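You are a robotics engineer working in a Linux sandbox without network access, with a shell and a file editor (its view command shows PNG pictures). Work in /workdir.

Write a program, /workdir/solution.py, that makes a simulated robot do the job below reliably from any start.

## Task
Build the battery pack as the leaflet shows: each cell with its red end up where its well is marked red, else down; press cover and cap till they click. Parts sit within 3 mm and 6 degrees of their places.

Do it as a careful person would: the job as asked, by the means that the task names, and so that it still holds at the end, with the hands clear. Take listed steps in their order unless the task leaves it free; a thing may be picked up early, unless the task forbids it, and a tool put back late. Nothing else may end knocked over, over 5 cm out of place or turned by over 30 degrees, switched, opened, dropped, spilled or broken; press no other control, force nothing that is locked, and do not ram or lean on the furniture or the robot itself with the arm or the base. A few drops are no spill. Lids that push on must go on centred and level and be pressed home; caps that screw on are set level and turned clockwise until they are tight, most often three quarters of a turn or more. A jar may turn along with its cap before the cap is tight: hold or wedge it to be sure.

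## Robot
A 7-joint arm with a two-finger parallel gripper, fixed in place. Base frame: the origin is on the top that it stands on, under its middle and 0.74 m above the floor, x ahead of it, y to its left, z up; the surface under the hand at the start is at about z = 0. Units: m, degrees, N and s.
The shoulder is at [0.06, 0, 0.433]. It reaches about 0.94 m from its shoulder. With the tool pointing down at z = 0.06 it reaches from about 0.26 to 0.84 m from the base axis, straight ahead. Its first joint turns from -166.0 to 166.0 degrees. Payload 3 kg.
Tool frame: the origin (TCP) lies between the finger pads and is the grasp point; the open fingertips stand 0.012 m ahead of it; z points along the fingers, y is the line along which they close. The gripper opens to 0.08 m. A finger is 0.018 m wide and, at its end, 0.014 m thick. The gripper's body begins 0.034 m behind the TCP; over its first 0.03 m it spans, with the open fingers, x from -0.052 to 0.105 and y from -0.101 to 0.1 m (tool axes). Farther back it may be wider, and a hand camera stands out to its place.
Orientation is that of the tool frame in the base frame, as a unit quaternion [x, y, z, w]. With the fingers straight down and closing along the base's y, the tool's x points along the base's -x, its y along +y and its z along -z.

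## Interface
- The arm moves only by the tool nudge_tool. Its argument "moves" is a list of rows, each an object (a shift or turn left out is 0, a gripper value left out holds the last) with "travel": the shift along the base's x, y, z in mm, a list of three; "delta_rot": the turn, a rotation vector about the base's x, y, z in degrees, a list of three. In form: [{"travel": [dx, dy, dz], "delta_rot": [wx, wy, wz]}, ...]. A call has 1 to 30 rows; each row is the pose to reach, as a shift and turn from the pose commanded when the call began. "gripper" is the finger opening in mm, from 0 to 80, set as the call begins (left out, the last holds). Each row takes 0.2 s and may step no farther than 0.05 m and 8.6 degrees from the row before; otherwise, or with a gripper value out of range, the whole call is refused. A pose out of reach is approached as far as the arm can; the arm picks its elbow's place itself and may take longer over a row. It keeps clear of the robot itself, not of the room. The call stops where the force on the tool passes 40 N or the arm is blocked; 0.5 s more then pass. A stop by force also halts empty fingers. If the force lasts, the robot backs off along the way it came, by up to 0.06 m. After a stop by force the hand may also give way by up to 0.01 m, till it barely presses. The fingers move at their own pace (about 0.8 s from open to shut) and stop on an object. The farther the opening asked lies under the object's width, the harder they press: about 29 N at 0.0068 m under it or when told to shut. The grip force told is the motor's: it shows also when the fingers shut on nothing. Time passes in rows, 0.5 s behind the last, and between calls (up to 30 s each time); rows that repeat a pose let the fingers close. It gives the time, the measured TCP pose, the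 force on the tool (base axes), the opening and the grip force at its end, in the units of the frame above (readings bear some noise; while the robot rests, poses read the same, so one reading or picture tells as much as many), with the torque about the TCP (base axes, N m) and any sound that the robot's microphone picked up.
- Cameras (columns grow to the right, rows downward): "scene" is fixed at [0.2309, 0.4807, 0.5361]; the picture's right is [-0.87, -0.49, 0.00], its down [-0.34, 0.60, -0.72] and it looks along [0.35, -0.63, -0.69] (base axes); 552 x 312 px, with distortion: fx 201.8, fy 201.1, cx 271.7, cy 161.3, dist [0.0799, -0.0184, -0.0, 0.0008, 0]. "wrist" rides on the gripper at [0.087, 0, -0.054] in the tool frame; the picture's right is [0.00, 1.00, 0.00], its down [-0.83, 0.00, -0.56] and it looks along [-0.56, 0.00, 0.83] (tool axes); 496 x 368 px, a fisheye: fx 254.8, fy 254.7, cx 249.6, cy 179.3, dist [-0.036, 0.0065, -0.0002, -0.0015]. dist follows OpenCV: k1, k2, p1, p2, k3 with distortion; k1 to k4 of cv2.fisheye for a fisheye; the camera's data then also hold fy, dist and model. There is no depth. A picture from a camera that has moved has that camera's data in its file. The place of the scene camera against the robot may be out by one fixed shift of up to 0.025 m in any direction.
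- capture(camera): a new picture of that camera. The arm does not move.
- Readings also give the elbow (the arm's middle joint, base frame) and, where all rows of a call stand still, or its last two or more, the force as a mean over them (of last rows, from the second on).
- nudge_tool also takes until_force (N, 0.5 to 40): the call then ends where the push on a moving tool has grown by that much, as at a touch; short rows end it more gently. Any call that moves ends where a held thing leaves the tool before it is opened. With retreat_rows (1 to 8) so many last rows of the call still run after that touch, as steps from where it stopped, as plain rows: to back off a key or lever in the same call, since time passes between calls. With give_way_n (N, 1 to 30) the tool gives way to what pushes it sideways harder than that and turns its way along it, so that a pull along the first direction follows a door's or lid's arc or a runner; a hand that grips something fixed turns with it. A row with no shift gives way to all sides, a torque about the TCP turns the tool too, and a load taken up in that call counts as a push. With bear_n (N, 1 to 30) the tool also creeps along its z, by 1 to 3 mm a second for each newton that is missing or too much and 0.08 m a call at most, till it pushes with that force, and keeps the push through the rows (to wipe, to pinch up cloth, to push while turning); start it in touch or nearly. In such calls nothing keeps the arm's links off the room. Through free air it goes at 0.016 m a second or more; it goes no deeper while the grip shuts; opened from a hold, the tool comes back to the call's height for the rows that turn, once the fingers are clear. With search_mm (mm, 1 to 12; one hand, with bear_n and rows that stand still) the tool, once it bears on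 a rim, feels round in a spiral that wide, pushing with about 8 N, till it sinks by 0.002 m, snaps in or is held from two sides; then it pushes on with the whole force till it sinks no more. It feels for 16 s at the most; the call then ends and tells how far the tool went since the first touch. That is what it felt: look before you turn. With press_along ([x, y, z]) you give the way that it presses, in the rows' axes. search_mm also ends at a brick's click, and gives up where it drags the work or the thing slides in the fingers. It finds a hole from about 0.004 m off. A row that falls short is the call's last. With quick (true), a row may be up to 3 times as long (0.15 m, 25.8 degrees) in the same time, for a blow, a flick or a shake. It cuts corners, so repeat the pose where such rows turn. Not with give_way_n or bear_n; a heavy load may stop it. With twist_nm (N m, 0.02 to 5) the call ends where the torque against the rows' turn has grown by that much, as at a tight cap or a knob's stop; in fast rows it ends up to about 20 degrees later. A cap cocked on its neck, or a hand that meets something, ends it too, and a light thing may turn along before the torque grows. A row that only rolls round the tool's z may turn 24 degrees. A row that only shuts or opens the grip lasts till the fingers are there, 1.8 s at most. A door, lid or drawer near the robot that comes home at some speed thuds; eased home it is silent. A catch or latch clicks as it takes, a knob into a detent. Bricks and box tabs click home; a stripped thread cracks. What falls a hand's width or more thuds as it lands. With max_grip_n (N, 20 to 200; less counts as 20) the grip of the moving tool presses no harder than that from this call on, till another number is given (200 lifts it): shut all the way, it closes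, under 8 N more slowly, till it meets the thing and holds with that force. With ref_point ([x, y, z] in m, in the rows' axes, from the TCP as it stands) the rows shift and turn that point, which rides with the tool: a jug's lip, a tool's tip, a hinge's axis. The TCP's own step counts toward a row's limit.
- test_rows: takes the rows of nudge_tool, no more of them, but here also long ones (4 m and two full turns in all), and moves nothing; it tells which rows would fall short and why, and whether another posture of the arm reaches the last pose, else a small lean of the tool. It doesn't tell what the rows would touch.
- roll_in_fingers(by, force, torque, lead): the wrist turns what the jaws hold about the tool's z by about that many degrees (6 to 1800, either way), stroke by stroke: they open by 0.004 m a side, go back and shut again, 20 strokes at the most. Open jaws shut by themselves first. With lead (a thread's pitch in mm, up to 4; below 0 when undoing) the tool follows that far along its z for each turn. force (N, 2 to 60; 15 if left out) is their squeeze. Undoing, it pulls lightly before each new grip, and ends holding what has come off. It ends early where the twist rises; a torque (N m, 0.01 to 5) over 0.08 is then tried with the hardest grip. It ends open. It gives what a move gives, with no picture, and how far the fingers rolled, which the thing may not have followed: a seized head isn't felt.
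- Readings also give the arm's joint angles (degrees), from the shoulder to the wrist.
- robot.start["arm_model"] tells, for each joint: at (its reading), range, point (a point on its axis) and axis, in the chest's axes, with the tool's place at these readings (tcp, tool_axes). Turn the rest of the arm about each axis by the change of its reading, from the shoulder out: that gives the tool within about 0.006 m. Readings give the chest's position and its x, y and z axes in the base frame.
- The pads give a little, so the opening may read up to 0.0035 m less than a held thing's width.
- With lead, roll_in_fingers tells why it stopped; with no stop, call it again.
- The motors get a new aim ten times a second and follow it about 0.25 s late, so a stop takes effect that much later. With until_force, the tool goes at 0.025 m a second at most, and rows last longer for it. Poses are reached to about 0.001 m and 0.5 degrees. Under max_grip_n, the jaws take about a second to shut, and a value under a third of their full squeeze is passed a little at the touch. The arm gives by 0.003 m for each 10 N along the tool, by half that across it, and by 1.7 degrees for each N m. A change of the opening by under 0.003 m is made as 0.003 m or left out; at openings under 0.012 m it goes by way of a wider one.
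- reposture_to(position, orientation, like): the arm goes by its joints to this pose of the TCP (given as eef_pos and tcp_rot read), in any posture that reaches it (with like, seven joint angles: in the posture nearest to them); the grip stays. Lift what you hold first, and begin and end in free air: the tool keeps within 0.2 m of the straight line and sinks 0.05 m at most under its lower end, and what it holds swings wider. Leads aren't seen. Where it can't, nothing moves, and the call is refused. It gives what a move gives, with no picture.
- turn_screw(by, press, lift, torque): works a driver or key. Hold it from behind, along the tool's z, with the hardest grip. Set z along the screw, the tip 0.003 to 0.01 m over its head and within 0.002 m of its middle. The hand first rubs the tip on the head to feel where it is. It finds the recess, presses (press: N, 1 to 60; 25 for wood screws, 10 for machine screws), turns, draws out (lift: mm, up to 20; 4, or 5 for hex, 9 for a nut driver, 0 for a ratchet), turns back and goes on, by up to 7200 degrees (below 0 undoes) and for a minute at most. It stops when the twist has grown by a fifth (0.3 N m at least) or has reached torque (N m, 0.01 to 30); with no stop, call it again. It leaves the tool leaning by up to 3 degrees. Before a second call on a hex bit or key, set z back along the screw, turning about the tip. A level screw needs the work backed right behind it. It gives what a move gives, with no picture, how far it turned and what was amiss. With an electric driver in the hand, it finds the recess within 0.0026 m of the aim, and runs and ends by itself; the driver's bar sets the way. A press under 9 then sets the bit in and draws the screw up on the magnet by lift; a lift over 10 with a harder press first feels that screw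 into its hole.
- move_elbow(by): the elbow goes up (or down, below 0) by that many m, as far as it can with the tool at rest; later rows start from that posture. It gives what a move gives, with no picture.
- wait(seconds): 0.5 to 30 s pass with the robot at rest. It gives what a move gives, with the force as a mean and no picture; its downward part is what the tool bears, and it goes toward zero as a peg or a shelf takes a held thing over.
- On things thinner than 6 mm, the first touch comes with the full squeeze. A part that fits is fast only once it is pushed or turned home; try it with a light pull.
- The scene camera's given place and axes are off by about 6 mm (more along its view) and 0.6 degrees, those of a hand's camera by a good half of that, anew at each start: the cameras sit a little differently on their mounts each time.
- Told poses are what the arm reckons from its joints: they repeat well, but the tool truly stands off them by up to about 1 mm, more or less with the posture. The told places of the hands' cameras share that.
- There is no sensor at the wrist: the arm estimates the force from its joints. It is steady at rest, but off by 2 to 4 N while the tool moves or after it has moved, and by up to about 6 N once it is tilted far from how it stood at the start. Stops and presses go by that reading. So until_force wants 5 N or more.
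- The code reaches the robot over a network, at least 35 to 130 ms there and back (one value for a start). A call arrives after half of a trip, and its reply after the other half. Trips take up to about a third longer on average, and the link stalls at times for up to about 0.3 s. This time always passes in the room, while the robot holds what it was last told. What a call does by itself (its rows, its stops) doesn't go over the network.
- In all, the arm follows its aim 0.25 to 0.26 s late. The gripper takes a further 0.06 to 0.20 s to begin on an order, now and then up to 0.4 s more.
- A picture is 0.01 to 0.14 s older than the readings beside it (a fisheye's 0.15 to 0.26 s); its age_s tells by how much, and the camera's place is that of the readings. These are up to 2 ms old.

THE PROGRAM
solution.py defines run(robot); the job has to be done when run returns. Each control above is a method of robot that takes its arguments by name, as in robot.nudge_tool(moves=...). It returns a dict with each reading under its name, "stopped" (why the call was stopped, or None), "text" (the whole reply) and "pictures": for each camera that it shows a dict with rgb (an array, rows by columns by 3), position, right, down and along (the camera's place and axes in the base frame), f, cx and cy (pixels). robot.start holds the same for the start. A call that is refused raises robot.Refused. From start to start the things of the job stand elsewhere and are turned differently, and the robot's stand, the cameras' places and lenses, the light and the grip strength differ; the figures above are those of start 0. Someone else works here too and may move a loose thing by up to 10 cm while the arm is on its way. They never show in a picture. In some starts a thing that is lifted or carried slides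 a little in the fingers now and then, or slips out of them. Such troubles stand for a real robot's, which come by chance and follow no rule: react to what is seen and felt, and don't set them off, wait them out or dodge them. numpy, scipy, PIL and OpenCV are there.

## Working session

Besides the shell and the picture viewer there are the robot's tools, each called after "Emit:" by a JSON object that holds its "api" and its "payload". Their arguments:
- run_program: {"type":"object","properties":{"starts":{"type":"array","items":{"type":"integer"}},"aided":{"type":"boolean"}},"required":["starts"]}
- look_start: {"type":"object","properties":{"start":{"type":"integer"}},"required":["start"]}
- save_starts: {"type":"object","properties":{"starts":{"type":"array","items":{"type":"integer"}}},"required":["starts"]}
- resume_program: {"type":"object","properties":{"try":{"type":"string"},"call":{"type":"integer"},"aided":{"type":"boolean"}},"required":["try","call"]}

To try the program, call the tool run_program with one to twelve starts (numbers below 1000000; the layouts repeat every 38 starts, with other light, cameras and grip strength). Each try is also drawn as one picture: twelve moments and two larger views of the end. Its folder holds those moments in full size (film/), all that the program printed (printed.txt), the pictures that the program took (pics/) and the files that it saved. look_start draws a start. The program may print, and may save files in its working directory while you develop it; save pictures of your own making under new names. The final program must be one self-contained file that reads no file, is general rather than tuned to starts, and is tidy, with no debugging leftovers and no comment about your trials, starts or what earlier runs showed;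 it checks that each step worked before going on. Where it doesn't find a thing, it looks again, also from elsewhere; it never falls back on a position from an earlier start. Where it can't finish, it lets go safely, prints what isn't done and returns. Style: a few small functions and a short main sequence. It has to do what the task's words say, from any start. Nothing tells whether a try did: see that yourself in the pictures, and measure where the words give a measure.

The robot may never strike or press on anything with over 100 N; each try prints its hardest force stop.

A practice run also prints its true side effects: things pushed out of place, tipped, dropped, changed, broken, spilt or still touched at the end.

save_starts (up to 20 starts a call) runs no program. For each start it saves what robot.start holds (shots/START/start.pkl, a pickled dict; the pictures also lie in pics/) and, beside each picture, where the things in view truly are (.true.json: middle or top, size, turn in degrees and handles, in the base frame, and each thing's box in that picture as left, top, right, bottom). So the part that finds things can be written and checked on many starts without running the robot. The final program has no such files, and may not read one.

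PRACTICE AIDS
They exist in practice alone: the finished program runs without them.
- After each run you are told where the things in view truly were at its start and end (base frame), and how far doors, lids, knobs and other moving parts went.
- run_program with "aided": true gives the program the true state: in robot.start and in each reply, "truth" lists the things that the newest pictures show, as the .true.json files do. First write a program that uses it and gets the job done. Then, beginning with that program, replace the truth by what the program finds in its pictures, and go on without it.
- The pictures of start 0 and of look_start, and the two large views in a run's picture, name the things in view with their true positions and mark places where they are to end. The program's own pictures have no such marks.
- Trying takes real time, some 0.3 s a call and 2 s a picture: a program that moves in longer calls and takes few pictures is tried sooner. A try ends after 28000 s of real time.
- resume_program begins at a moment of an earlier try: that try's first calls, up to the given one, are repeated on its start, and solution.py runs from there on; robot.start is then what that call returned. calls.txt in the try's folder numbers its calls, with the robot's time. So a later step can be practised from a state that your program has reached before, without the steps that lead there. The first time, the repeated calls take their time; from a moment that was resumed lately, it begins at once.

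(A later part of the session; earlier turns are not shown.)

```bash
cd /workdir && wc -l src/*.py && cat build.py && cat src/a_geom.py src/b_parts.py
```

```text
   94 src/a_geom.py
  182 src/b_parts.py
  187 src/c_vision.py
  186 src/d_arm.py
   39 src/dev.py
  347 src/e_bench.py
  304 src/f_job.py
  149 src/geom.py
  119 src/proto.py
   23 src/x_dbg.py
   19 src/x_drop.py
   29 src/x_drop2.py
   45 src/x_fall.py
   39 src/x_fit.py
    9 src/x_survey.py
   19 src/x_t.py
 1790 total
import sys,re
names=['a_geom','b_parts','c_vision','d_arm','e_bench']+[a for a in sys.argv[1:] if a!='final']
s=''.join(open(f'/workdir/src/{n}.py').read().rstrip('\n').lstrip('\n')+'\n\n\n' for n in names).rstrip('\n')+'\n'
if 'final' in sys.argv: s=''.join(l for l in s.splitlines(True) if not l.rstrip().endswith('#D'))
else: s+=open('/workdir/src/dev.py').read()
open('/workdir/solution.py','w').write(s); compile(s,'solution.py','exec'); print(len(s.splitlines()),'lines')
"""Builds the battery pack: spacer, eight cells, link board, cover and cap.

Each part is found by fitting its outline to pictures of the hand's camera, gripped where the hand has most room,
and felt into its place by light touches. A part that was moved, has slid or has fallen is sought and taken anew.
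"""
import contextlib
import itertools
from dataclasses import dataclass, field, replace

import cv2
import numpy as np
from scipy.ndimage import gaussian_filter, gaussian_filter1d, maximum_filter
from scipy.spatial.transform import Rotation

MM = 0.001
DEG = np.pi / 180
inv = np.linalg.inv
norm = np.linalg.norm
RANDOM = np.random.default_rng(0)


# ---------------------------------------------------------------- geometry

def pose(x=0.0, y=0.0, z=0.0, yaw=0.0, pitch=0.0, roll=0.0):
    T = np.eye(4)
    T[:3, :3] = Rotation.from_euler("ZYX", [yaw, pitch, roll]).as_matrix()
    T[:3, 3] = x, y, z
    return T


def numbers(T):
    """The arguments of pose() that give T."""
    return np.r_[T[:3, 3], Rotation.from_matrix(T[:3, :3]).as_euler("ZYX")]


def apply(T, points):
    return points @ T[:3, :3].T + T[:3, 3]


def raised(T, height):
    return pose(z=height) @ T


def apart(A, B):
    """The level distance between two poses."""
    return norm(A[:2, 3] - B[:2, 3])


def wrap(angle):
    return (angle + np.pi) % (2 * np.pi) - np.pi


def tilt(T):
    """The angle between a pose's z and the vertical."""
    return np.arccos(np.clip(T[2, 2], -1, 1))


def box(x, y, z):
    """A solid, from its spans in mm: the pose of its middle and its half sizes."""
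    spans = np.array([x, y, z]) * MM
    return pose(*spans.mean(1)), abs(spans[:, 1] - spans[:, 0]) / 2


def moved(T, solids):
    return [(T @ middle, half) for middle, half in solids]


def hidden(points, eye, solids):
    """Which points lie behind a solid, seen from the eye."""
    behind = np.zeros(len(points), bool)
    for middle, half in solids:
        a, b = apply(inv(middle), eye), apply(inv(middle), points)
        t = (np.array([-half, half])[:, None] - a) / (b - a + 1e-12)
        enter, leave = t.min(0).max(1), t.max(0).min(1)
        behind |= (enter < leave) & (enter < 0.99) & (leave > 0)
    return behind


def gap(points, solids):
    """The least distance from the points to the solids; below zero inside one."""
    least = 1.0
    for middle, half in solids:
        d = abs(apply(inv(middle), points)) - half
        least = min(least, (norm(np.maximum(d, 0), axis=1) + np.minimum(d.max(1), 0)).min())
    return least


def lattice(solids, step=0.01):
    """Points that fill the solids."""
    return np.concatenate([
        apply(middle, np.array(list(itertools.product(*[np.linspace(-h, h, int(2 * h / step) + 2) for h in half]))))
        for middle, half in solids])


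# ---------------------------------------------------------------- the parts

DOWN = np.diag([-1.0, 1, -1, 1])    # the tool's pose when it points straight down

# A tint is a mix of red, green and blue that is higher inside an outline than outside it.
BRIGHT = np.full(3, 1 / 3)
RED = np.array([1, -1, 0])
ORANGE = np.array([1, -0.5, -0.3])
WARM = np.array([1, 0, -1])
NOT_GREEN = np.array([0.6, -1, 0.5])


def loop(x, y, z, length, width, radius, tint):
    """Edge points round a level, rounded rectangle (mm); each has a place, a normal, a tangent and a tint."""
    angle = (np.arange(65) + 0.5) * np.pi / 32
    ring = np.c_[np.cos(angle), np.sin(angle)]
    line = np.sign(ring) * [length / 2 - radius, width / 2 - radius] + radius * ring
    arc = np.r_[0, np.cumsum(norm(np.diff(line, axis=0), axis=1))]
    at = np.linspace(0, arc[-1], int(2.5 * arc[-1] ** 0.6), endpoint=False)
    xy, out = (np.c_[np.interp(at, arc, v[:, 0]), np.interp(at, arc, v[:, 1]), 0 * at] for v in (line, ring))
    return np.stack([(xy + [x, y, z]) * MM, out, np.cross([0, 0, 1], out), 0 * out + tint], 1)


def disc(x, y, z, radius, tint):
    return loop(x, y, z, 2 * radius, 2 * radius, radius, tint)


def line(start, end, out, tint):
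    """Edge points along a straight line (mm)."""
    points = np.linspace(start, end, int(norm(np.subtract(end, start)) / 12) + 2) * MM
    return np.stack([points] + [0 * points + v for v in (out, points[-1] - points[0], tint)], 1)


def walls(length, width, thickness, height):
    """Four solids that stand round a hollow (mm)."""
    x, y = length / 2, width / 2
    return [solid for s in (-1, 1) for solid in (box((2 - x, x - 2), (s * y, s * (y - thickness)), (0, height)),
                                                 box((s * x, s * (x - thickness)), (2 - y, y - 2), (0, height)))]


@dataclass
class Grasp:
    tool: np.ndarray        # the tool's pose in the part's frame
    width: float            # the part's width between the pads
    cost: float = 0         # how much less welcome it is than others


def grips(x, z, widths, cost=0):
    """Grasps at a point of a part (mm), for each turn of the hand (degrees) and the part's width that way (mm)."""
    return [Grasp(pose(x * MM, 0, z * MM, yaw * DEG, lean * DEG) @ DOWN, width * MM, cost)
            for yaw, width in widths.items() for lean in (0, 15, -15, 30, 45)]


def slants(x, y, z, turn, leans, width):
    """Grasps at a point of a part (mm) that lean from its top towards -x, or turned from there (degrees)."""
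    return [Grasp(pose(x * MM, y * MM, z * MM, turn * DEG, -lean * DEG) @ pose(yaw=yaw) @ DOWN, width * MM)
            for lean in leans for yaw in (0, np.pi)]


def lying(height, pitch=0, roll=0):
    """A part's pose on the table, with its origin at a height (mm)."""
    return pose(z=height * MM, pitch=pitch * DEG, roll=roll * DEG)


@dataclass(eq=False)
class Part:
    """A thing in its own frame: the origin is under its middle, x points to the latch end."""
    name: str
    marks: list             # outlines on its faces: holes, labels, contacts
    prisms: list            # the outline of a top, and the heights (mm) at which its wall ends or changes colour
    solids: list
    turns: int              # in how many turns it looks the same; 0 for a cell
    grasps: list = field(default_factory=list)
    entry: float = 0        # how far above its seat it first meets the pack
    drop: float = 0         # how far above its seat it is let go, to keep the fingers off its neighbours
    floor: float = None     # the height at which cells stand in its holes
    clicks: bool = False
    rests: list = field(default_factory=list)       # the poses in which it may lie when it has fallen over
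    tumbling: list = field(default_factory=list)    # the grasps that serve to stand it up again, by way of those

    def turned(self, T):
        """The poses that look the same as T. The first of a tilted cell has its x to the ground."""
        count = self.turns or 12
        if not self.turns and tilt(T) > 4 * DEG:
            T, count = pose(*T[:3, 3], np.arctan2(T[1, 2], T[0, 2]), tilt(T)), 24
        return [T @ pose(yaw=yaw) for yaw in np.linspace(0, 2 * np.pi, count, endpoint=False)]

    def outline(self, eye):
        """The marks, and the silhouette as seen from the eye, which has no tint."""
        edges = list(self.marks)
        for top, feet in self.prisms:
            top = top * [[1], [1], [1], [0]]
            facing = ((eye - top[:, 0]) * top[:, 1]).sum(1) > 0
            edges.append(top[facing != (eye[2] > top[0, 0, 2])])
            for foot in feet:
                edges.append(top[facing | (foot == feet[-1] and eye[2] < foot * MM)])
                edges[-1][:, 0, 2] = foot * MM
            for corner in top[facing != np.roll(facing, 1)]:
                heights = np.arange(feet[-1] * MM + 0.003, corner[0, 2] - 0.002, 0.003)
                edges.append(np.tile(corner, (len(heights), 1, 1)))
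                edges[-1][:, 0, 2], edges[-1][:, 2] = heights, [0, 0, 1]
        return np.concatenate(edges)

    def skyline(self, rest=None):
        """The level edges that show from above, of the part upright or in a pose of rest."""
        if rest is None:
            return np.concatenate(self.marks + [top for top, _ in self.prisms if top[0, 3].any()])
        eye, solids = np.array([0, 0, 9.0]), moved(rest, self.solids)
        point, _, along, _ = self.outline(apply(inv(rest), eye)).transpose(1, 0, 2)
        point, across = apply(rest, point), np.cross([0, 0, 1], along @ rest[:3, :3].T)
        across /= norm(across, axis=1)[:, None] + 1e-9
        left, right = (hidden(point + 0.006 * way - [0, 0, 0.1], eye, solids) for way in (-across, across))
        point[:, 2] = np.round(point[:, 2] / 0.008) * 0.008
        edges = np.stack([point, across * (1.0 * left - right)[:, None], across, 0 * point + NOT_GREEN], 1)
        return edges[(left != right) & ~hidden(point + [0, 0, 0.005], eye, solids)]


WELLS = [(x, y) for x in (-39, -13, 13, 39) for y in (-13, 13)]
FLOOR, RIM, CELL_HEIGHT = 14.3 * MM, 32 * MM, 43 * MM

CASE = Part(
    "case",
    marks=[disc(x, y, FLOOR / MM, 9, np.array([1, -0.3, 0])) for x, y in WELLS] + [loop(0, 0, 20, 163.4, 103.3, 6, RED)],
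    prisms=[(loop(0, 0, RIM / MM, 118, 66, 8.5, -WARM), [20])],
    solids=[box((-80, 80), (-50, 50), (0, 13))] + walls(162, 102, 16, 19) + walls(117, 65, 2, 31), turns=2)
SPACER = Part(
    "spacer",
    marks=[disc(x, y, 30.2, 11.65, -BRIGHT) for x, y in WELLS],
    prisms=[(loop(0, 0, 30.2, 109.7, 57.7, 7.4, BRIGHT), [0])],
    solids=[box((-53, 53), (-27, 27), (1, 29))] + [box((x - 2.2, x + 2.2), (-2.2, 2.2), (29, 51)) for x in (-26, 0, 26)],
    turns=2, grasps=grips(0, 33, {0: 58}) + grips(0, 45, {90: 56.4}, 2), entry=RIM - FLOOR, floor=0)
RED_CELL = Part(
    "red-up cell",
    marks=[disc(0, 0, 43, 4.3, -RED)],
    prisms=[(disc(0, 0, 42, 11.15, RED), [35.3, 0.2])],
    solids=[solid for yaw in (0, 60, 120) for solid in moved(pose(yaw=yaw * DEG), [box((-9.4, 9.4), (-5.4, 5.4), (1, 42))])],
    turns=0, grasps=grips(0, 44, {0: 22}), entry=30.2 * MM, drop=14 * MM, rests=[lying(11, 90), lying(43, 180)],
    tumbling=slants(-5.5, 0, 36, 0, (40, 60), 22) + slants(-5.5, 0, 7, 0, (120, 140), 22)
    + slants(-5.5, 0, 21.5, 0, (70, 90, 110), 22) + slants(0, 0, -1, 0, (180,), 22)
    + [Grasp(pose(-5.5 * MM, 0, 21.5 * MM, pitch=-90 * DEG) @ pose(yaw=yaw * DEG) @ DOWN, 43 * MM) for yaw in (90, 270)])
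WHITE_CELL = replace(
    RED_CELL, name="white-up cell",
    marks=[disc(0, 0, 43, 9.3, NOT_GREEN)],
    prisms=[(disc(0, 0, 42, 11.15, np.zeros(3)), [7, 0.5])])
BOARD = Part(
    "link board",
    marks=[disc(x, 0, 2.4, 2.7, -ORANGE) for x in (-26, 0)]
    + [loop(x, y, 2.4, 24.2, 8.2, 0.3, -WARM) for x in (-26, 1) for y in (-15, 15)]
    + [loop(x, 0, 46.2, 4.2, 12.2, 0.3, WARM) for x in (21, 31)],
    prisms=[(loop(0, 0, 2.4, 104.2, 52.2, 8.6, RED), [0])],
    solids=[box((-50, 50), (-24, 24), (0.5, 1.5)), box((15, 37), (-9.5, 9.5), (2, 45))],
    turns=1, grasps=grips(26, 42, {0: 18, 90: 21, 180: 18, 270: 21}), entry=8 * MM)
COVER = Part(
    "cover",
    marks=[loop(-25.2, 0, 38.7, 50.3, 40.3, 0.3, BRIGHT), loop(26, 0, 71.8, 25.8, 21.8, 0.3, -BRIGHT)],
    prisms=[(loop(0, 0, 38.7, 118, 66, 8.6, NOT_GREEN), [0]), (loop(26, 0, 71.8, 33.8, 29.7, 5.7, BRIGHT), [38.7])],
    solids=[box((-56, 56), (-30, 30), (1, 38)), box((10.5, 41.5), (-13, 13), (38, 71))],
    turns=1, grasps=grips(26, 68, {0: 30, 90: 34, 180: 30, 270: 34}), entry=12.5 * MM, clicks=True,
    rests=[lying(height, roll=side * roll) for side in (-1, 1) for height, roll in ((33, 90), (47.8, 119))],
    tumbling=[grasp for side in (-1, 1) for grasp in slants(26, -5 * side, 64, 90 * side, (40, 55, 70, 90), 34)])
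CAP = Part(
    "cap", marks=[],
    prisms=[(loop(0, 0, 14.8, 41, 37, 8.1, ORANGE), [0])],
    solids=[box((-18, 18), (-16, 16), (1, 14))],
    turns=2, grasps=grips(0, 17, {0: 37, 90: 41}), entry=11.5 * MM, clicks=True,
    rests=[lying(20.5, 90), lying(18.5, roll=-90), lying(14.8, 180)],
    tumbling=[grasp for x, y, turn, width in ((-13, 0, 0, 37), (0, -11, 90, 41)) for grasp in
              slants(x, y, 17, turn, (50,), width) + slants(x, y, -2.2, turn, (130,), width)
              + slants(x, y, 7.4, turn, (90,), width) + slants(0, 0, -2.2, turn, (150, 180), width)])
STAND = Part(
    "cell stand",
    marks=[disc(x, y, 17, 12, -BRIGHT) for x in (-27, 27) for y in (-27, 27)],
    prisms=[(loop(0, 0, 17, 100, 100, 6, RED), [0])],
    solids=[box((-48, 48), (-48, 48), (0, 16.5))], turns=4, floor=5 * MM)
LEAFLET = Part(
    "leaflet",
    marks=[line((-210, 0, 6), (210, 0, 6), (0, -1, 0), BRIGHT)]
    + [line((s * 210, 6, 16), (s * 210, 60, 110), (s, 0, 0), BRIGHT) for s in (-1, 1)],
    prisms=[], solids=moved(pose(roll=60 * DEG), [box((-209, 209), (6, 305), (-30, 2))]), turns=1)
TABLE = box((-2000, 2000), (-2000, 2000), (-100, -0.5))
CELLS = RED_CELL, WHITE_CELL
SUPPLY = {STAND: 2, SPACER: 1, COVER: 1, BOARD: 1, RED_CELL: 4, WHITE_CELL: 4, CAP: 1}
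```

```bash
cd /workdir && cat src/c_vision.py src/d_arm.py
```

```text
# ---------------------------------------------------------------- seeing

class View:
    """A picture of the hand's camera, with the tool's pose and the camera's mount."""

    def __init__(self, picture, tool, mount, opening):
        self.lens, self.tool, self.camera = picture, tool, tool @ mount
        self.rgb = cv2.GaussianBlur(picture["rgb"].astype(np.float32), (0, 0), 0.6)
        self.fingers = moved(tool, fingers(opening))

    def pixels(self, points):
        """Projects points of the camera's frame through the fisheye."""
        r = np.hypot(points[..., 0], points[..., 1]) + 1e-12
        angle = np.arctan2(r, points[..., 2])
        scale = angle * np.polyval([*self.lens["dist"][3::-1], 1], angle ** 2) / r
        lens = self.lens
        return points[..., :2] * scale[..., None] * [lens["f"], lens["fy"]] + [lens["cx"], lens["cy"]]

    def sample(self, uv):
        return cv2.remap(self.rgb, uv.astype(np.float32), None, cv2.INTER_CUBIC, borderMode=cv2.BORDER_REPLICATE)

    def shows(self, points, solids=()):
        """Which points are inside the picture and not covered by the hand or the solids."""
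        ahead = apply(inv(self.camera), points)
        uv, (h, w) = self.pixels(ahead), self.rgb.shape[:2]
        framed = (ahead[:, 2] > 0) & (uv[:, 1] > 4) & (uv[:, 1] < 0.86 * h) & (norm(uv - [w / 2, h / 2], axis=1) < 0.48 * w)
        return framed & ~hidden(points, self.camera[:3, 3], self.fingers + PLINTH + list(solids))

    def colours(self, points):
        """The colours at a grid of points."""
        return self.sample(self.pixels(apply(inv(self.camera), points))).clip(1)

    def edges(self, outline, T, span):
        """Seeks each point's edge within span pixels (T: the part in the camera's frame).

        Gives where it lies, the way across it, and how much it is to be trusted."""
        point, out, along, tint = outline.transpose(1, 0, 2)
        uv, outer, ahead = (self.pixels(apply(T, point + 1e-4 * way)) for way in (0, out, along))
        across = (ahead - uv) @ [[0, -1], [1, 0]]
        across *= np.where(((outer - uv) * across).sum(1) < 0, -1, 1)[:, None] / (norm(across, axis=1)[:, None] + 1e-12)
        steps = np.arange(-span - 2, span + 2.01, 0.25)
        rise = 4 * gaussian_filter1d(self.sample(uv[:, None] + steps[:, None] * across[:, None]), 2, 1, 1)[:, 7:-7]
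        fall = np.where(tint.any(1)[:, None], -(rise * tint[:, None]).sum(2), 0.6 * norm(rise, axis=2))
        peaks = fall[:, 1:-1] * (fall[:, 1:-1] >= np.maximum(fall[:, :-2], fall[:, 2:]))
        best = (peaks * np.exp(-0.7 * (steps[8:-8] / span) ** 2)).argmax(1)
        a, b, c = (fall[np.arange(len(uv)), best + k] for k in range(3))
        shift = steps[best + 8] + 0.125 * np.clip((a - c) / (a - 2 * b + c - 1e-9), -1, 1)
        return uv + shift[:, None] * across, across, np.clip((peaks[np.arange(len(uv)), best] - 2) / 3, 0, 1)


def adjust(part, views, place, leeway, spans, others=()):
    """Fits numbers x, each within about its leeway of zero, so that the part's edges meet those in the views.

    place(x, view) is the part's pose in the camera's frame. Gives x and the share of edges that were met."""
    stiffness = (np.array(leeway) + 1e-9) ** -2.0
    x = np.zeros(len(leeway))
    for span in spans:
        errors, slopes, trust = [], [], []
        for view in views:
            T, *nudged = (place(x + 1e-5 * e, view) for e in np.eye(len(x) + 1, len(x), -1))
            outline = part.outline(inv(T)[:3, 3])
            at = view.camera @ T
            outline = outline[view.shows(apply(at, outline[:, 0]), moved(at, part.solids) + list(others))]
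            if len(outline):
                goal, across, weight = view.edges(outline, T, span)
                off = np.array([((view.pixels(apply(A, outline[:, 0])) - goal) * across).sum(1) for A in [T] + nudged])
                errors.append(off[0]), slopes.append((off[1:] - off[0]).T / 1e-5), trust.append(weight)
        if not errors:
            return x, 0.0
        e, J, trust = np.concatenate(errors), np.concatenate(slopes), np.concatenate(trust)
        step = np.zeros(len(x))
        for scale in np.geomspace(span, max(0.6, span / 4), 8):
            w = trust / (1 + ((e + J @ step) / scale) ** 2) ** 2
            step = -np.linalg.solve(J.T * w @ J + np.diag(stiffness), J.T * w @ e + stiffness * x)
        x = x + step
    return x, trust[abs(e + J @ step) < 0.7].sum() / max(len(e), 30)


LEVEL = np.array([0.02, 0.02, 0, 0.2, 0, 0])
UPRIGHT = np.array([0.02, 0.02, 0.01, 0.2, 0, 0])
FREE = np.array([0.02, 0.02, 0.01, 0.2, 0.2, 0.2])


def fit(part, T, views, leeway=LEVEL, spans=(6, 4, 3, 2, 2), others=()):
    """Refines a part's pose. Gives the pose and how well it matches, from 0 to 1."""
    def shifted(x):
        return pose(*(T[:3, 3] + x[:3]), *x[3:]) @ pose(*-T[:3, 3]) @ T

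    leeway = leeway * [1, 1, 1, 1 if part.turns else np.sin(tilt(T)), 1, 1]
    x, match = adjust(part, views, lambda x, view: inv(view.camera) @ shifted(x), leeway, spans, others)
    return shifted(x), match


def plan_view(view, grid):
    """A view laid flat on a grid of points: its log colours, and how much each point counts."""
    points = grid.reshape(-1, 3)
    to_eye = view.camera[:3, 3] - points
    weight = view.shows(points) * to_eye[:, 2] / norm(to_eye, axis=1) ** 3
    return np.log(np.maximum(view.colours(grid), 0) + 10), weight.reshape(grid.shape[:2]).astype(np.float32)


def slopes(flats, tint):
    """Which way the tint rises at each point of some plan views, as vectors up to 1 long."""
    total = 0
    for colours, weight in flats:
        rise = np.stack([cv2.Sobel(colours @ tint.astype(np.float32), -1, *d) / 8 for d in ((1, 0), (0, 1))])
        total = total + weight * rise / np.sqrt((rise ** 2).sum(0) + 0.07 ** 2)
    return total / (sum(weight for _, weight in flats) + 1)


def scan(part, views, centre, reach, count, rest=None):
    """The likeliest poses of a part that stands or rests at the height of centre, within reach of it; with scores."""
    edges, turns, rest = part.skyline(rest), *((part.turns, pose()) if rest is None else (1, rest))
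    pitch = max(2 * MM, norm(edges[:, 0], axis=1).max() / 38)
    x, y = np.meshgrid(*[np.arange(-reach, reach, pitch)] * 2)
    grid, size = np.stack([x, y, 0 * x], -1) + centre[:3, 3], len(x)
    yaws = np.arange(0, 360 / turns, 4) * DEG if turns else np.zeros(1)
    score = np.zeros((len(yaws), size, size), np.float32)
    for z in np.unique(edges[:, 0, 2]):
        flats, level = [plan_view(view, grid + [0, 0, z]) for view in views], edges[edges[:, 0, 2] == z]
        for tint in np.unique(level[:, 3], axis=0):
            field, layer = np.pad(slopes(flats, tint), ((0, 0), (40, 40), (40, 40))), level[(level[:, 3] == tint).all(1)]
            for sheet, yaw in zip(score, yaws):
                shifts = np.rint(apply(pose(yaw=yaw), layer[:, 0])[:, :2] / pitch).astype(int) + 40
                for (u, v), (nx, ny, _) in zip(shifts, apply(pose(yaw=yaw), layer[:, 1]).tolist()):
                    sheet -= nx * field[0, v:v + size, u:u + size] + ny * field[1, v:v + size, u:u + size]
    top = score.max(0) / len(edges)
    rows, cols = np.nonzero(top == maximum_filter(top, 11))
    order = np.argsort(-top[rows, cols])[:count]
    return [(pose(*grid[r, c], yaws[score[:, r, c].argmax()]) @ rest, top[r, c])
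            for r, c in zip(rows[order], cols[order])]


def colour_at(points, views, solids=()):
    """The mean colour that the views show at some points."""
    seen = np.concatenate([view.colours(points[None])[0][view.shows(points, solids)] for view in views])
    return seen.sum(0) / max(len(seen), 1) + 1


def redness(colour):
    return (colour[..., 0] - colour[..., 1]) / (colour[..., 0] + colour[..., 1])


def greenness(colour):
    rest = np.maximum(colour[..., 0], colour[..., 2])
    return (colour[..., 1] - rest) / (colour[..., 1] + rest)


# Points on and beside a cell (mm: towards its red end, sideways, towards the eye), and what green and red count there.
SKIN = np.array([(x, 11 * np.sin(a), 11 * np.cos(a), *counts) for a in (-1, 0, 1)
                 for x, counts in ((-19, (1, 0)), (-9, (1, 0)), (1, (1, 0)), (11, (1, -1)), (16, (0, 1.5)), (19, (0, 1.5)))]
                + [(x, y, 0, -1, 0) for x in (-17, -8, 1, 10) for y in (-13.5, 13.5)]
                + [(18, y, 0, 0, -1) for y in (-13.5, 13.5)] + [(-24, y, 8, -1, 0) for y in (-5, 5)])


def likeness(middles, axes, views):
    """How much the colours in the views are those of cells with these middles, whose red ends point along the axes."""
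    total = 0
    for view in views:
        side = np.cross(axes, view.camera[:3, 3] - middles)
        side /= norm(side, axis=1)[:, None]
        colours = view.colours(middles[:, None] + SKIN[:, :3] * MM @ np.stack([axes, side, np.cross(side, axes)], 1))
        tones = greenness(colours).clip(0, 0.3) @ SKIN[:, 3] + (redness(colours) - 0.15).clip(0, 0.3) @ SKIN[:, 4]
        total = total + tones * view.shows(middles)
    return total


def scan_cell(part, views, centre, reach, count, solids):
    """Poses in which a cell may stand, lean or lie within reach of centre: the greenest places, fitted by colours."""
    across = np.arange(-reach, reach, 0.005)
    grid = np.stack(np.meshgrid(across, across, np.arange(0.01, 0.08, 0.005)), -1) + [*centre[:2, 3], 0]
    seen = np.array([view.shows(grid.reshape(-1, 3)) for view in views])
    green = np.array([greenness(view.colours(grid.reshape(len(grid), -1, 3))).ravel().clip(0, 0.4) for view in views])
    green = gaussian_filter(((green * seen).sum(0) / (seen.sum(0) + 0.5)).reshape(grid.shape[:3]), 1)
    peaks = green == maximum_filter(green, 5)
    places = [point for point in grid[peaks][np.argsort(-green[peaks])[:8 * count]] if gap(point[None], solids) > 0]
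    poses = []
    for place in places[:count]:
        mean, spread = np.r_[place, 0, 0, 0], np.repeat([0.006, 1], 3)
        for _ in range(10):
            middles, axes = np.hsplit(RANDOM.normal(mean, spread, (400, 6)), 2)
            axes /= norm(axes, axis=1)[:, None]
            best = np.c_[middles, axes][np.argsort(-likeness(middles, axes, views))[:20]]
            mean, spread = best.mean(0), 0.3 * spread + best.std(0)
        x, y, z = mean[3:] * (1 if part is RED_CELL else -1)
        poses.append(pose(*mean[:3], np.arctan2(y, x), np.arctan2(np.hypot(x, y), z)) @ pose(z=-CELL_HEIGHT / 2))
    return poses
# ---------------------------------------------------------------- the arm

SHOULDER = np.array([0.06, 0, 0.433])
UPPER_ARM, FOREARM = 0.327, 0.393
WRIST_MIDDLE = -45 * DEG    # the middle of the last joint's range
PLINTH = [box((-200, 148), (-131, 217), (75, 100)), box((-60, 125), (-70, 70), (100, 430))]
BASE = [box((-200, 148), (-131, 217), (0, 100)), PLINTH[1]]     # the plinth, and what it overhangs
HAND = [box((-26, 26), (-101, 101), (-130, -34)), box((-52, -26), (-101, 101), (-130, -45)),
        box((26, 101), (-22, 22), (-100, -53)), box((60, 88), (-22, 22), (-53, -38))]
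WRIST = [box((-60, 60), (-60, 60), (-280, -130))]


class Setback(Exception):
    """A step did not work."""


def fingers(opening):
    """The fingers as solids in the tool's frame."""
    half = opening / MM / 2
    return [solid for s in (-1, 1) for solid in (box((-9, 9), (s * half, s * (half + 14.5)), (-12, 12)),
                                                 box((-11, 11), (s * (half + 4), s * (half + 28)), (-40, -12)))]


def polar(tool):
    """A tool pose as the arm takes it: reach, bearing, height, the wrist's twist, pitch and roll."""
    x, y, z, yaw, pitch, roll = numbers(pose(-SHOULDER[0]) @ tool @ DOWN)
    bearing = np.arctan2(y, x)
    return np.array([np.hypot(y, x), bearing, z, wrap(bearing - yaw - WRIST_MIDDLE), pitch, roll])


def from_polar(reach, bearing, z, twist, pitch=0.0, roll=0.0):
    x, y = SHOULDER[0] + reach * np.cos(bearing), reach * np.sin(bearing)
    return pose(x, y, z, bearing - twist - WRIST_MIDDLE, pitch, roll) @ DOWN


def slack(tool):
    """How far a tool pose is from the limits of the elbow's folding (m) and of the wrist's bending back (radians)."""
    shoulder = apply(inv(tool), SHOULDER)
    across, along = norm(shoulder[:2]) - 0.088, -shoulder[2] - 0.207
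    span = np.hypot(across, along)
    forearm = np.arccos(min(1, (FOREARM ** 2 + span ** 2 - UPPER_ARM ** 2) / (2 * FOREARM * span)))
    return span - 0.213, np.arctan2(across, along) - forearm + 21 * DEG


def at_least(tool, height):
    return raised(tool, max(0, height - tool[2, 3]))


def crossing(start, goal, height):
    """The corners of a way from above one tool pose to above another, which turns the hand clear of the base."""
    ends = [at_least(T, height) for T in (start, goal)]
    if norm(ends[0] - ends[1]) < 0.1:
        return ends
    return [ends[0], *(from_polar(0.3, *p[1:]) for p in map(polar, ends) if p[0] < 0.3), ends[1]]


class Arm:
    """Moves the tool to poses in the base frame, and takes pictures with the hand's camera."""

    def __init__(self, robot):
        self.robot, self.state = robot, robot.start
        self.aim = self.pose                # the pose last commanded
        self.load = self.held = None        # the part in the fingers, and its pose in the tool's frame
        self.clicks = 0
        self.tried = []                     # tool poses that have been tried on the part now in work
        picture, camera = robot.start["pictures"]["wrist"], np.eye(4)
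        camera[:3] = np.transpose([picture[key] for key in ("right", "down", "along", "position")])
        self.mount = inv(self.pose) @ camera

    @property
    def pose(self):
        T = pose(*self.state["eef_pos"])
        T[:3, :3] = Rotation.from_quat(self.state["tcp_rot"]).as_matrix()
        return T

    @property
    def opening(self):
        return self.state["gripper_width"]

    @property
    def front(self):
        """The fingers and what they hold, as solids in the tool's frame."""
        return fingers(self.opening) + (moved(self.held, self.load.solids) if self.load else [])

    @property
    def cornered(self):
        """Whether the fingers or what they hold would brush the plinth on their way up."""
        return gap(lattice(moved(self.aim, self.front)), BASE) < 0.012

    def call(self, control, **arguments):
        try:
            reply = getattr(self.robot, control)(**arguments)
        except self.robot.Refused as refusal:
            raise Setback(f"the robot refused: {refusal}") from None
        self.clicks += "snap" in reply.get("heard", "")
        return reply

    def look(self):
        return View(self.call("capture", camera="wrist")["pictures"]["wrist"], self.pose, self.mount, self.opening)

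    def path(self, goals, pace=1):
        """Poses, a row apart, that swing round the shoulder through the goals."""
        poses = []
        for a, b in itertools.pairwise(polar(T) for T in [self.aim, *goals]):
            d = b - a
            length, turn = norm([d[0], d[1] * max(a[0], b[0]), d[2]]), norm([abs(d[1] - d[3]) + 1.5 * abs(d[5]), 1.5 * d[4]])
            rows = int(max(length / 0.045 / pace, turn / (7.6 * DEG) / max(pace, 1))) + 1
            poses += [from_polar(*p) for p in np.linspace(a, b, rows + 1)[1:]]
        return poses

    def rows(self, poses):
        """The rows that lead through the poses; their turns run on past half a turn."""
        rows, last = [], np.zeros(3)
        for T in poses:
            turn = Rotation.from_matrix((T @ inv(self.aim))[:3, :3]).as_rotvec(degrees=True)
            last = min(turn, turn * (1 - 360 / max(norm(turn), 1)), key=lambda way: norm(way - last))
            rows.append({"travel": ((T - self.aim)[:3, 3] / MM).tolist(), "delta_rot": last.tolist()})
        return rows

    def reaches(self, goal, height):
        """Whether the arm can cross over at that height and come down to the goal."""
        poses = self.path(crossing(self.aim, goal, height) + [goal], 4)
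        return "would fall short" not in self.call("test_rows", moves=self.rows(poses))

    def attempt(self, *goals, **options):
        """Moves through the goals. Gives False if the arm was stopped on the way."""
        poses = self.path(goals, 0.6 if self.load else 1)
        for first in range(0, len(poses), 20):
            leg = poses[first:first + 20]
            self.state = self.call("nudge_tool", moves=self.rows(leg), **options)
            stopped = self.state["stopped"] or ""
            if self.load and ("left the tool" in stopped or self.opening < 0.005):
                name, self.load, self.aim = self.load.name, None, self.pose
                raise Setback(f"the {name} slipped from the fingers")
            if "as much as was asked" in stopped:
                self.aim = raised(leg[-1], (self.pose - leg[-1])[2, 3])
                return False
            if stopped or "out of reach" in self.state["text"] or apart(self.pose, leg[-1]) > 0.01:
                self.aim = self.pose
                return False
            self.aim = self.pose if "bear_n" in options else leg[-1]
        return True

    def move(self, *goals, **options):
        """Moves through the goals and comes to rest."""
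        if not self.attempt(*goals, goals[-1], **options):
            raise Setback("the hand met something" if self.state["stopped"] else "the arm fell short")
        if norm((self.pose - self.aim)[:3, 3]) > 1.5 * MM and norm(self.state["wrist_force"]) < 5:
            self.aim = self.pose

    def home_in(self, goal, **options):
        """Moves to the goal, making up for half of the error with which the arm has met its last aim."""
        self.aim = from_polar(*(polar(self.aim) + wrap(polar(self.pose) - polar(self.aim)) / 2))
        self.move(goal, **options)

    def travel(self, goal, height, **options):
        """Rises to the height, crosses over and comes down to the goal."""
        if self.cornered or not self.reaches(goal, height):
            self.unwind()
        up, *way, over = crossing(self.aim, goal, height)
        self.move(up, up, *way, over, over, goal, **options)

    def unwind(self):
        """Takes the hand away from the base, and the elbow back into the upright plane, which it leaves for work there."""
        reach, bearing, _, twist = polar(self.aim)[:4]
        wound, goal = np.abs(self.state["joint angles"])[[2, 4]].max() > 45, from_polar(0.42, bearing, 0.28, 0)
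        if wound or reach < 0.28 or self.cornered:
            self.attempt(raised(self.aim, 0.02) if self.cornered else at_least(self.aim, 0.15 if self.load else 0.125))
            self.attempt(from_polar(0.42, bearing, 0.28, twist), goal)
        if wound:
            note("  unwinding", self.state["joint angles"])  #D
            with contextlib.suppress(Setback):
                self.state = self.call("reposture_to", position=goal[:3, 3].tolist(),
                                       orientation=Rotation.from_matrix(goal[:3, :3]).as_quat().tolist(),
                                       like=[bearing / DEG, 0, 0, 148, 0, 32, WRIST_MIDDLE / DEG])
                self.aim = self.pose
                note("  unwound", self.state["joint angles"])  #D

    def grip(self, opening):
        self.move(self.aim, gripper=float(np.clip(opening / MM, 0, 80)))

    def release(self):
        """Lets go, and lifts the hand clear."""
        self.load = None
        self.grip(self.opening + 0.008)
        self.attempt(*[raised(self.aim, 0.05)] * 2)
```

```bash
cd /workdir && cat src/e_bench.py
```

```text
# ---------------------------------------------------------------- the bench

def best_find(part, views, centre, reach):
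    """The pose of a part that shows plainly in the views, or None."""
    (T, score), = scan(part, views, centre, reach, 1)
    T, match = fit(part, T, views, UPRIGHT, (8, 6, 4, 3, 2, 2))
    note("find", part.name, fmt(T), score, match)  #D
    return pose(*T[:2, 3], 0, numbers(T)[3]) if score * match > 0.25 else None


def find_case(arm):
    """Looks all round for the case, from where the hand is and then from either side."""
    reach, bearing, z, twist = polar(arm.pose)[:4]
    for swing in (0, -0.6, 0.6):
        for turn in (twist, -120 * DEG, 0, 120 * DEG):
            arm.travel(from_polar(min(reach, 0.4) if swing else reach, bearing + swing, max(z, 0.33), turn), 0.33)
            case = best_find(CASE, [arm.look()], pose(*arm.pose[:2, 3]), 0.45)
            if case is not None:
                return case
    raise Setback("the case was not found")


def survey(arm, case, twist=0.0):
    """Views of the table all round the case."""
    views = []
    for x, y in ((-0.2, 0.1), (-0.2, -0.1), (0.2, -0.1), (0.2, 0.1)):
        reach, bearing = polar(case @ pose(x, y) @ DOWN)[:2]
        spot = np.clip(reach, 0.33, 0.6), np.clip(bearing, -2.5, 2.5), 0.27
        arm.travel(from_polar(*spot, twist - WRIST_MIDDLE, 20 * DEG), 0.27, gripper=80)
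        views.append(arm.look())
    return views


def circle(arm, case):
    """Close views of the case from several sides."""
    reach, bearing = polar(case @ DOWN)[:2]
    views = []
    for twist, z, back, pitch in ((90, 0.16, 0, 0), (0, 0.14, -0.02, -15), (-90, 0.11, 0.03, 0), (0, 0.1, 0.03, 0)):
        arm.travel(from_polar(reach, bearing, z, twist * DEG, pitch * DEG) @ pose(-back), 0.1)
        views.append(arm.look())
    return views


def calibrate(arm, case, views):
    """Fits the camera's mount and the case's pose together. Gives the case, with x towards its latch."""
    x, match = adjust(CASE, views, lambda x, view: inv(view.camera @ pose(*x[:6])) @ case @ pose(*x[6:]),
                      [0.01] * 3 + [0.02] * 3 + [0.02, 0.02, 0, 0.2], (12, 8, 5, 3, 2, 2))
    note("calib", fmt(pose(*x[:6])), fmt(case @ pose(*x[6:])), match)  #D
    if match < 0.5:
        raise Setback("the case could not be measured")
    arm.mount, case = arm.mount @ pose(*x[:6]), case @ pose(*x[6:])
    for view in views:
        view.camera = view.tool @ arm.mount
    latch, solids = line((61, -10, 28), (61, 10, 28), (1, 0, 0), RED)[:, 0], moved(case, CASE.solids)
    return max(CASE.turned(case), key=lambda T: colour_at(apply(T, latch), views, solids) @ RED)


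def solids_of(things):
    return [solid for part, T in things for solid in moved(T, part.solids)]


def on_seat(part, T, seat):
    off = inv(seat) @ T
    return norm(off[:3, 3]) < 0.004 and tilt(off) < 3 * DEG and (not part.turns or abs(numbers(off)[3]) < 4 * DEG)


def turned_over(part, T):
    """The pose of a cell or cap that fills the same room as at T, but the other way up."""
    return T @ part.rests[-1]


def hollow_agrees(T, views):
    """Whether the views that face the top of a cap at T show it plain, and those that face its underside don't."""
    votes, face = 0, np.moveaxis(np.mgrid[-16:17, -14:15, 0:1][..., 0], 0, -1) * MM
    for view in views:
        eye = apply(inv(T), view.camera[:3, 3])
        points = apply(turned_over(CAP, T) if eye[2] > 0 else T, face)
        shade = np.log(view.colours(points)[..., 0] + 10)
        relief = np.median(abs(gaussian_filter(shade, 0.7) - gaussian_filter(shade, 2))) + 0.001
        plain = 0.008 if norm(eye) > 0.12 else 0.013        # close by, the fingers' shadows fall on it
        votes += np.log(plain / relief) * eye[2] / norm(eye) ** 3 * view.shows(points.reshape(-1, 3)).mean() ** 2
    return votes > 0


def colours_agree(part, T, views):
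    """How far a cap shows orange and the right face, and a standing cell the right end; from 0 to 1."""
    if part is CAP:
        orange = redness(colour_at(apply(T, lattice(CAP.solids)), views))
        return np.clip((orange - 0.1) / 0.08, 0, 1) * hollow_agrees(T, views)
    if part.turns or tilt(T) > 30 * DEG:
        return 1
    end = apply(T, np.concatenate([disc(0, 0, 43, 7, RED), disc(0, 0, 39, 11, RED)])[:, 0])
    return (redness(colour_at(end, views, moved(T, part.solids))) > 0.12) == (part is RED_CELL)


def sleeve(part, T, views):
    """How plainly the views show a cell's colours, the right way round, at that pose; 1 is just enough."""
    middle, axis = apply(T, np.array([[0, 0, CELL_HEIGHT / 2]])), T[None, :3, 2] * (1 if part is RED_CELL else -1)
    (right,), (wrong,) = likeness(middle, axis, views), likeness(middle, -axis, views)
    return right * (right > wrong) / (1.2 + 1.2 * sum(view.shows(middle)[0] for view in views))


def red_wells(case, views):
    """The wells that are marked red."""
    solids = moved(case, CASE.solids)
    marks = {well: apply(case, disc(*well, FLOOR / MM, 4, RED)[:, 0]) for well in WELLS}
    wells = [well for well, mark in marks.items() if redness(colour_at(mark, views, solids)) > 0.2]
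    if len(wells) != SUPPLY[RED_CELL]:
        raise Setback("the marks of the wells could not be read")
    return wells


class Bench:
    """What is known of the things on the table. A thing is a part and its pose."""

    def __init__(self, arm):
        self.arm = arm
        case = find_case(arm)
        far = survey(arm, case)
        case = best_find(CASE, far, case, 0.15)
        if case is None:
            raise Setback("the case was not found")
        close = circle(arm, case)
        self.case = calibrate(arm, case, far + close)
        self.red_wells = red_wells(self.case, close)
        leaflet = best_find(LEAFLET, far, case, 0.5)
        self.fixed = [] if leaflet is None else [(LEAFLET, leaflet)]
        self.pack, self.loose = [(CASE, self.case)], []
        self.doubted = []                                   # poses at which a part was sought in vain
        self.studied = case                                 # the spot that was last looked at from close by
        self.observe(far, case, 0.5)
        self.bounds = [T[:2, 3] for _, T in self.loose]     # the table reaches at least this far

    def others(self, part=None, T=None):
        """All things but that part at about T."""
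        return [(kind, at) for kind, at in self.fixed + self.pack + self.loose if kind is not part or apart(at, T) > 0.015]

    def forget(self, part, T):
        self.loose = [(kind, at) for kind, at in self.loose if kind is not part or apart(at, T) > 0.015]

    def recall(self, part, T):
        """Where the part that was at T has last been seen, if that is close by."""
        for kind, at in self.loose:
            if kind is part and apart(at, T) < 0.012:
                return pose(*(at - T)[:3, 3]) @ T
        raise self.lose(part, T)

    def lose(self, part, T):
        """Notes that a part is not at T after all, and gives the setback."""
        self.forget(part, T)
        self.doubted.append(T)
        return Setback(f"the {part.name} is not where it was seen")

    def missing(self, part):
        return SUPPLY[part] - sum(kind is part for kind, _ in self.pack + self.loose)

    def cross(self, goal, **options):
        """Takes the hand, with what it holds, over everything to a pose above the goal."""
        arm = self.arm
        points = lattice(WRIST + HAND + fingers(0.08) + arm.front, 0.02)
        top = lattice(solids_of(self.pack + self.loose), 1)[:, 2].max()
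        height = top + 0.015 + max(T[2, 3] - apply(T, points)[:, 2].min() for T in (arm.aim, goal))
        for height in height + np.arange(0, 0.15, 0.02):
            way = arm.path(crossing(arm.aim, goal, height))
            if min(gap(apply(at_least(T, height), points), solids_of(self.fixed)) for T in way) > 0.008:
                break
        arm.travel(at_least(goal, height), height, **options)

    def clear_spots(self, part):
        """Poses in which a part could stand or rest on the table with room around it."""
        def room(spot):
            return gap(apply(spot, np.array([[0, 0, 0.02], [0, 0, 0.08]])), solids) - abs(polar(spot)[0] - 0.48) / 4

        solids, centre = BASE + solids_of(self.others()), self.case[:2, 3]
        spots = [pose(*(centre + share * (end - centre))) for end in self.bounds for share in (0.5, 0.65, 0.8, 0.95)]
        poses = [T @ pose(yaw=yaw * DEG) @ rest
                 for T in sorted(spots, key=room)[-4:] for yaw in range(0, 360, 30) for rest in [pose()] + part.rests]
        return [T for T in poses if gap(apply(T, lattice(part.solids)), solids) > 0.005] or poses

    def settled(self, part, T):
        """The pose of a part that stands at about T on the table or in a hole; None if it can't be standing there."""
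        floor = 0
        for kind, at in self.others():
            if kind.floor is not None and not part.turns:
                if gap(np.array([[*T[:2, 3], at[2, 3] + 0.01]]), moved(at, kind.solids)) < 0:
                    floor = at[2, 3] + kind.floor
        return pose(*T[:2, 3], floor, numbers(T)[3]) if tilt(T) < 4 * DEG and T[2, 3] < floor + 0.005 else None

    def measure(self, part, T, views, spans=(6, 4, 3, 2, 2), loosely=False):
        """Fits a part near a pose. Gives its pose and match, which is 0 if its colours are wrong."""
        stands = [(kind, at) for kind, at in self.loose if kind is STAND and part is not STAND]
        others, standing = solids_of(stands + self.fixed + self.pack), self.settled(part, T)
        start = T if standing is None else standing
        T, match = fit(part, start, views, FREE if loosely else LEVEL, spans, others)
        return T, match * colours_agree(part, T, views)

    def vacant(self, part, T, room=0.0):
        """Whether a part could be at T: where nothing else is, as a cell in a hole, or slipped over the pack."""
        def nested(holder, cell, at):
            return holder.floor is not None and not cell.turns and tilt(at) < 60 * DEG

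        things = self.loose + (self.pack[:1] if part.turns and T[2, 3] > RIM - 0.004 else self.pack)
        things += [(kind, raised(at, -0.012)) for kind, at in self.fixed]
        things = [(kind, at) for kind, at in things if not nested(kind, part, T) and not nested(part, kind, at)]
        return gap(lattice(moved(T, part.solids)), solids_of(things) + [TABLE]) > room

    def borne(self, part, T):
        """Whether there is something right under a part at T."""
        return gap(lattice(moved(raised(T, -0.008), part.solids), 0.005), solids_of(self.pack + self.loose) + [TABLE]) < 0

    def admit(self, part, T, match, least=0.5):
        """Lists a loose part if it shows plainly and could be there."""
        odd = self.settled(part, T) is None
        if match > least - 0.1 * odd and self.vacant(part, T, -0.002 * odd) and self.borne(part, T):
            self.loose.append((part, T))
            note("  seen", part.name, fmt(T), match)  #D

    def observe(self, views, centre, reach):
        """Brings the loose things up to date, as far as the views show them within reach of centre."""
        for part, count in SUPPLY.items():
            if sum(kind is part for kind, _ in self.pack) >= count:
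                continue
            shown = [T for kind, T in self.loose if kind is part and apart(T, centre) < reach
                     and any(view.shows(apply(T, lattice(part.solids, 1))).mean() > 0.6 for view in views)]
            for T in shown:
                self.forget(part, T)
            guesses = shown + [T for T, score in scan(part, views, pose(*centre[:2, 3]), reach, 3 * count) if score > 0.4]
            if part is CAP:
                guesses += [T @ pose(yaw=np.pi / 2) for T in guesses]
                guesses += [turned_over(CAP, T) for T in guesses]
            for T, match in sorted((self.measure(part, T, views) for T in guesses), key=lambda found: -found[1]):
                self.admit(part, T, match)

    def grope(self, part, T, views):
        """Fits a part that may be tilted any way, from a rough pose and from others near it.

        Gives the best pose, its match, and how convincing it is (1 is just enough): less so where it was missed."""
        (best, match), middle = self.measure(part, T, views, (4, 3, 2, 2), True), part.solids[0][0]
        for _ in range(12):
            nudge = middle @ pose(*RANDOM.normal(0, [0.002] * 3 + [8 * DEG] * 3)) @ inv(middle)
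            found = self.measure(part, (best if match > 0.3 else T) @ nudge, views, (10, 8, 6, 4, 3, 2, 2), True)
            best, match = max((best, match), found, key=lambda found: found[1])
        misses, standing = sum(apart(best, at) < 0.015 for at in self.doubted), self.settled(part, best)
        points, screens = lattice(moved(best, part.solids)), solids_of(self.fixed)
        in_sight = np.mean(sorted(view.shows(points, screens).mean() for view in views)[-2:]) > 0.6
        merit = in_sight * match / (0.58 if part is CAP else 0.47) if part.turns else sleeve(part, best, views) * (match > 0.5)
        return best if standing is None else standing, match, merit / (1 + 0.15 * misses)

    def search(self, views, centre, reach, hints=()):
        """Observes, and seeks what is then missing: in the wells, on top of other things, tilted or lying."""
        self.observe(views, centre, reach)
        for part, well in itertools.product(CELLS, WELLS):
            if SPACER in dict(self.pack) and sum(map(self.missing, CELLS)) > 0:
                seat = self.seat(SPACER, pose(*np.array(well) * MM))
                self.admit(part, *self.measure(part, seat, views, (3, 2, 2)), least=0.42)
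        for part in [part for part in SUPPLY if part.grasps and self.missing(part) > 0]:
            scans = [scan(part, views, pose(*centre[:2, 3], z), reach, 5) for z in np.arange(0, 0.11 if part.turns else 0.07, 0.015)]
            guesses = [T for T, _ in sorted(itertools.chain(*scans), key=lambda guess: -guess[1])]
            guesses = [T for T in guesses if self.vacant(part, T, -0.004)][:8]
            if part in CELLS:
                guesses += scan_cell(part, views, centre, reach, 6, solids_of(self.others()))
            else:
                guesses += [T for rest in part.rests for T, _ in scan(part, views, pose(*centre[:2, 3]), reach, 4, rest)
                            if self.vacant(part, T, -0.008)]
            guesses += [T for kind, T in hints if kind is part]
            if part is CAP:
                guesses += [turned_over(CAP, T) for T in guesses]
            finds = [self.grope(part, T, views) for T in guesses]
            for T, match, merit in sorted(finds, key=lambda find: -find[1] * find[2]):
                note("   cand", part.name, fmt(T), match, merit) if merit > 0.7 else 0  #D
                if merit > 1 and self.missing(part) > 0:
                    self.admit(part, T, match)
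        self.relabel()
        self.check_board(views)

    def check_board(self, views):
        """Strikes the link board from the pack if it has been knocked off before the cover was on."""
        (part, T), solids = self.pack[-1], solids_of(self.loose)
        clear = [view for view in views if view.shows(apply(T, lattice(part.solids)), solids).mean() > 0.8]
        if part is BOARD and clear and not self.missing(COVER):
            note("  board check", fit(BOARD, T, clear, LEVEL / 100, (3, 2, 2))[1])  #D
            if fit(BOARD, T, clear, LEVEL / 100, (3, 2, 2))[1] < 0.35:
                self.pack.pop()

    def relabel(self):
        """Takes a cell too many of one kind, while one of the other kind is missing, for that one on its head."""
        for part, other in itertools.permutations(CELLS):
            if self.missing(part) > 0 > self.missing(other):
                T = max((T for kind, T in self.loose if kind is other), key=lambda T: abs(T[2, 3] - STAND.floor))
                self.forget(other, T)
                self.loose.append((part, turned_over(part, T)))
                note("  relabelled", part.name, fmt(T))  #D

    def look_around(self, spot, hints=()):
        """Searches the table round a spot, from three sides."""
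        reach, bearing = polar(spot)[:2]
        views = []
        for twist in (-110, 0, 110):
            self.cross(from_polar(np.clip(reach, 0.36, 0.7), bearing, 0.16, twist * DEG), gripper=80)
            views.append(self.arm.look())
        self.search(views, spot, 0.2, hints)
        self.studied = spot

    def find(self, part):
        """A loose part of that kind: a fallen one if there is one, else the nearest.

        Surveys the table if none is known, and looks again from close by at one that has been seen fallen from afar."""
        def best():
            return min((T for kind, T in self.loose if kind is part),
                       key=lambda T: apart(T, self.case) - tilt(T) - 20 * max(0, T[2, 3] - STAND.floor))

        for twist in (0, -90 * DEG):
            if part not in dict(self.loose):
                self.search(survey(self.arm, self.case, twist), self.case, 0.55)
        if part not in dict(self.loose):
            raise Setback(f"no {part.name} was found")
        T = best()
        if self.settled(part, T) is None and apart(T, self.studied) > 0.08:
            self.forget(part, T)
            self.look_around(T, [(part, T)])
            if self.missing(part) > 0:
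                self.loose.append((part, T))
        return best()

    def seat(self, guide, offset):
        return dict(self.pack)[guide] @ offset

    def filled(self, part, seat):
        """Whether the seat is filled. A loose part that sits on it, and has clicked if it must, joins the pack."""
        for kind, T in self.loose:
            T = min(kind.turned(T), key=lambda turned: norm(turned - seat))
            if kind is part and on_seat(part, T, seat) and self.arm.clicks >= part.clicks:
                self.forget(part, T)
                self.pack.append((part, pose(*T[:2, 3], seat[2, 3], numbers(T)[3])))
                self.arm.clicks, self.arm.tried = 0, []
        return any(kind is part and apart(T, seat) < 0.01 for kind, T in self.pack)

    def track(self, guide, view, solids=()):
        """Measures a part of the pack anew."""
        index = [part for part, _ in self.pack].index(guide)
        others = solids_of(self.pack[:index] + self.pack[index + 1:]) + list(solids)
        T, match = fit(guide, self.pack[index][1], [view], LEVEL / 100, (3, 2, 2), others)
        note("  track", guide.name, fmt(inv(self.case) @ T)[:4], match)  #D
        if match > 0.5:
            self.pack[index] = guide, T
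```

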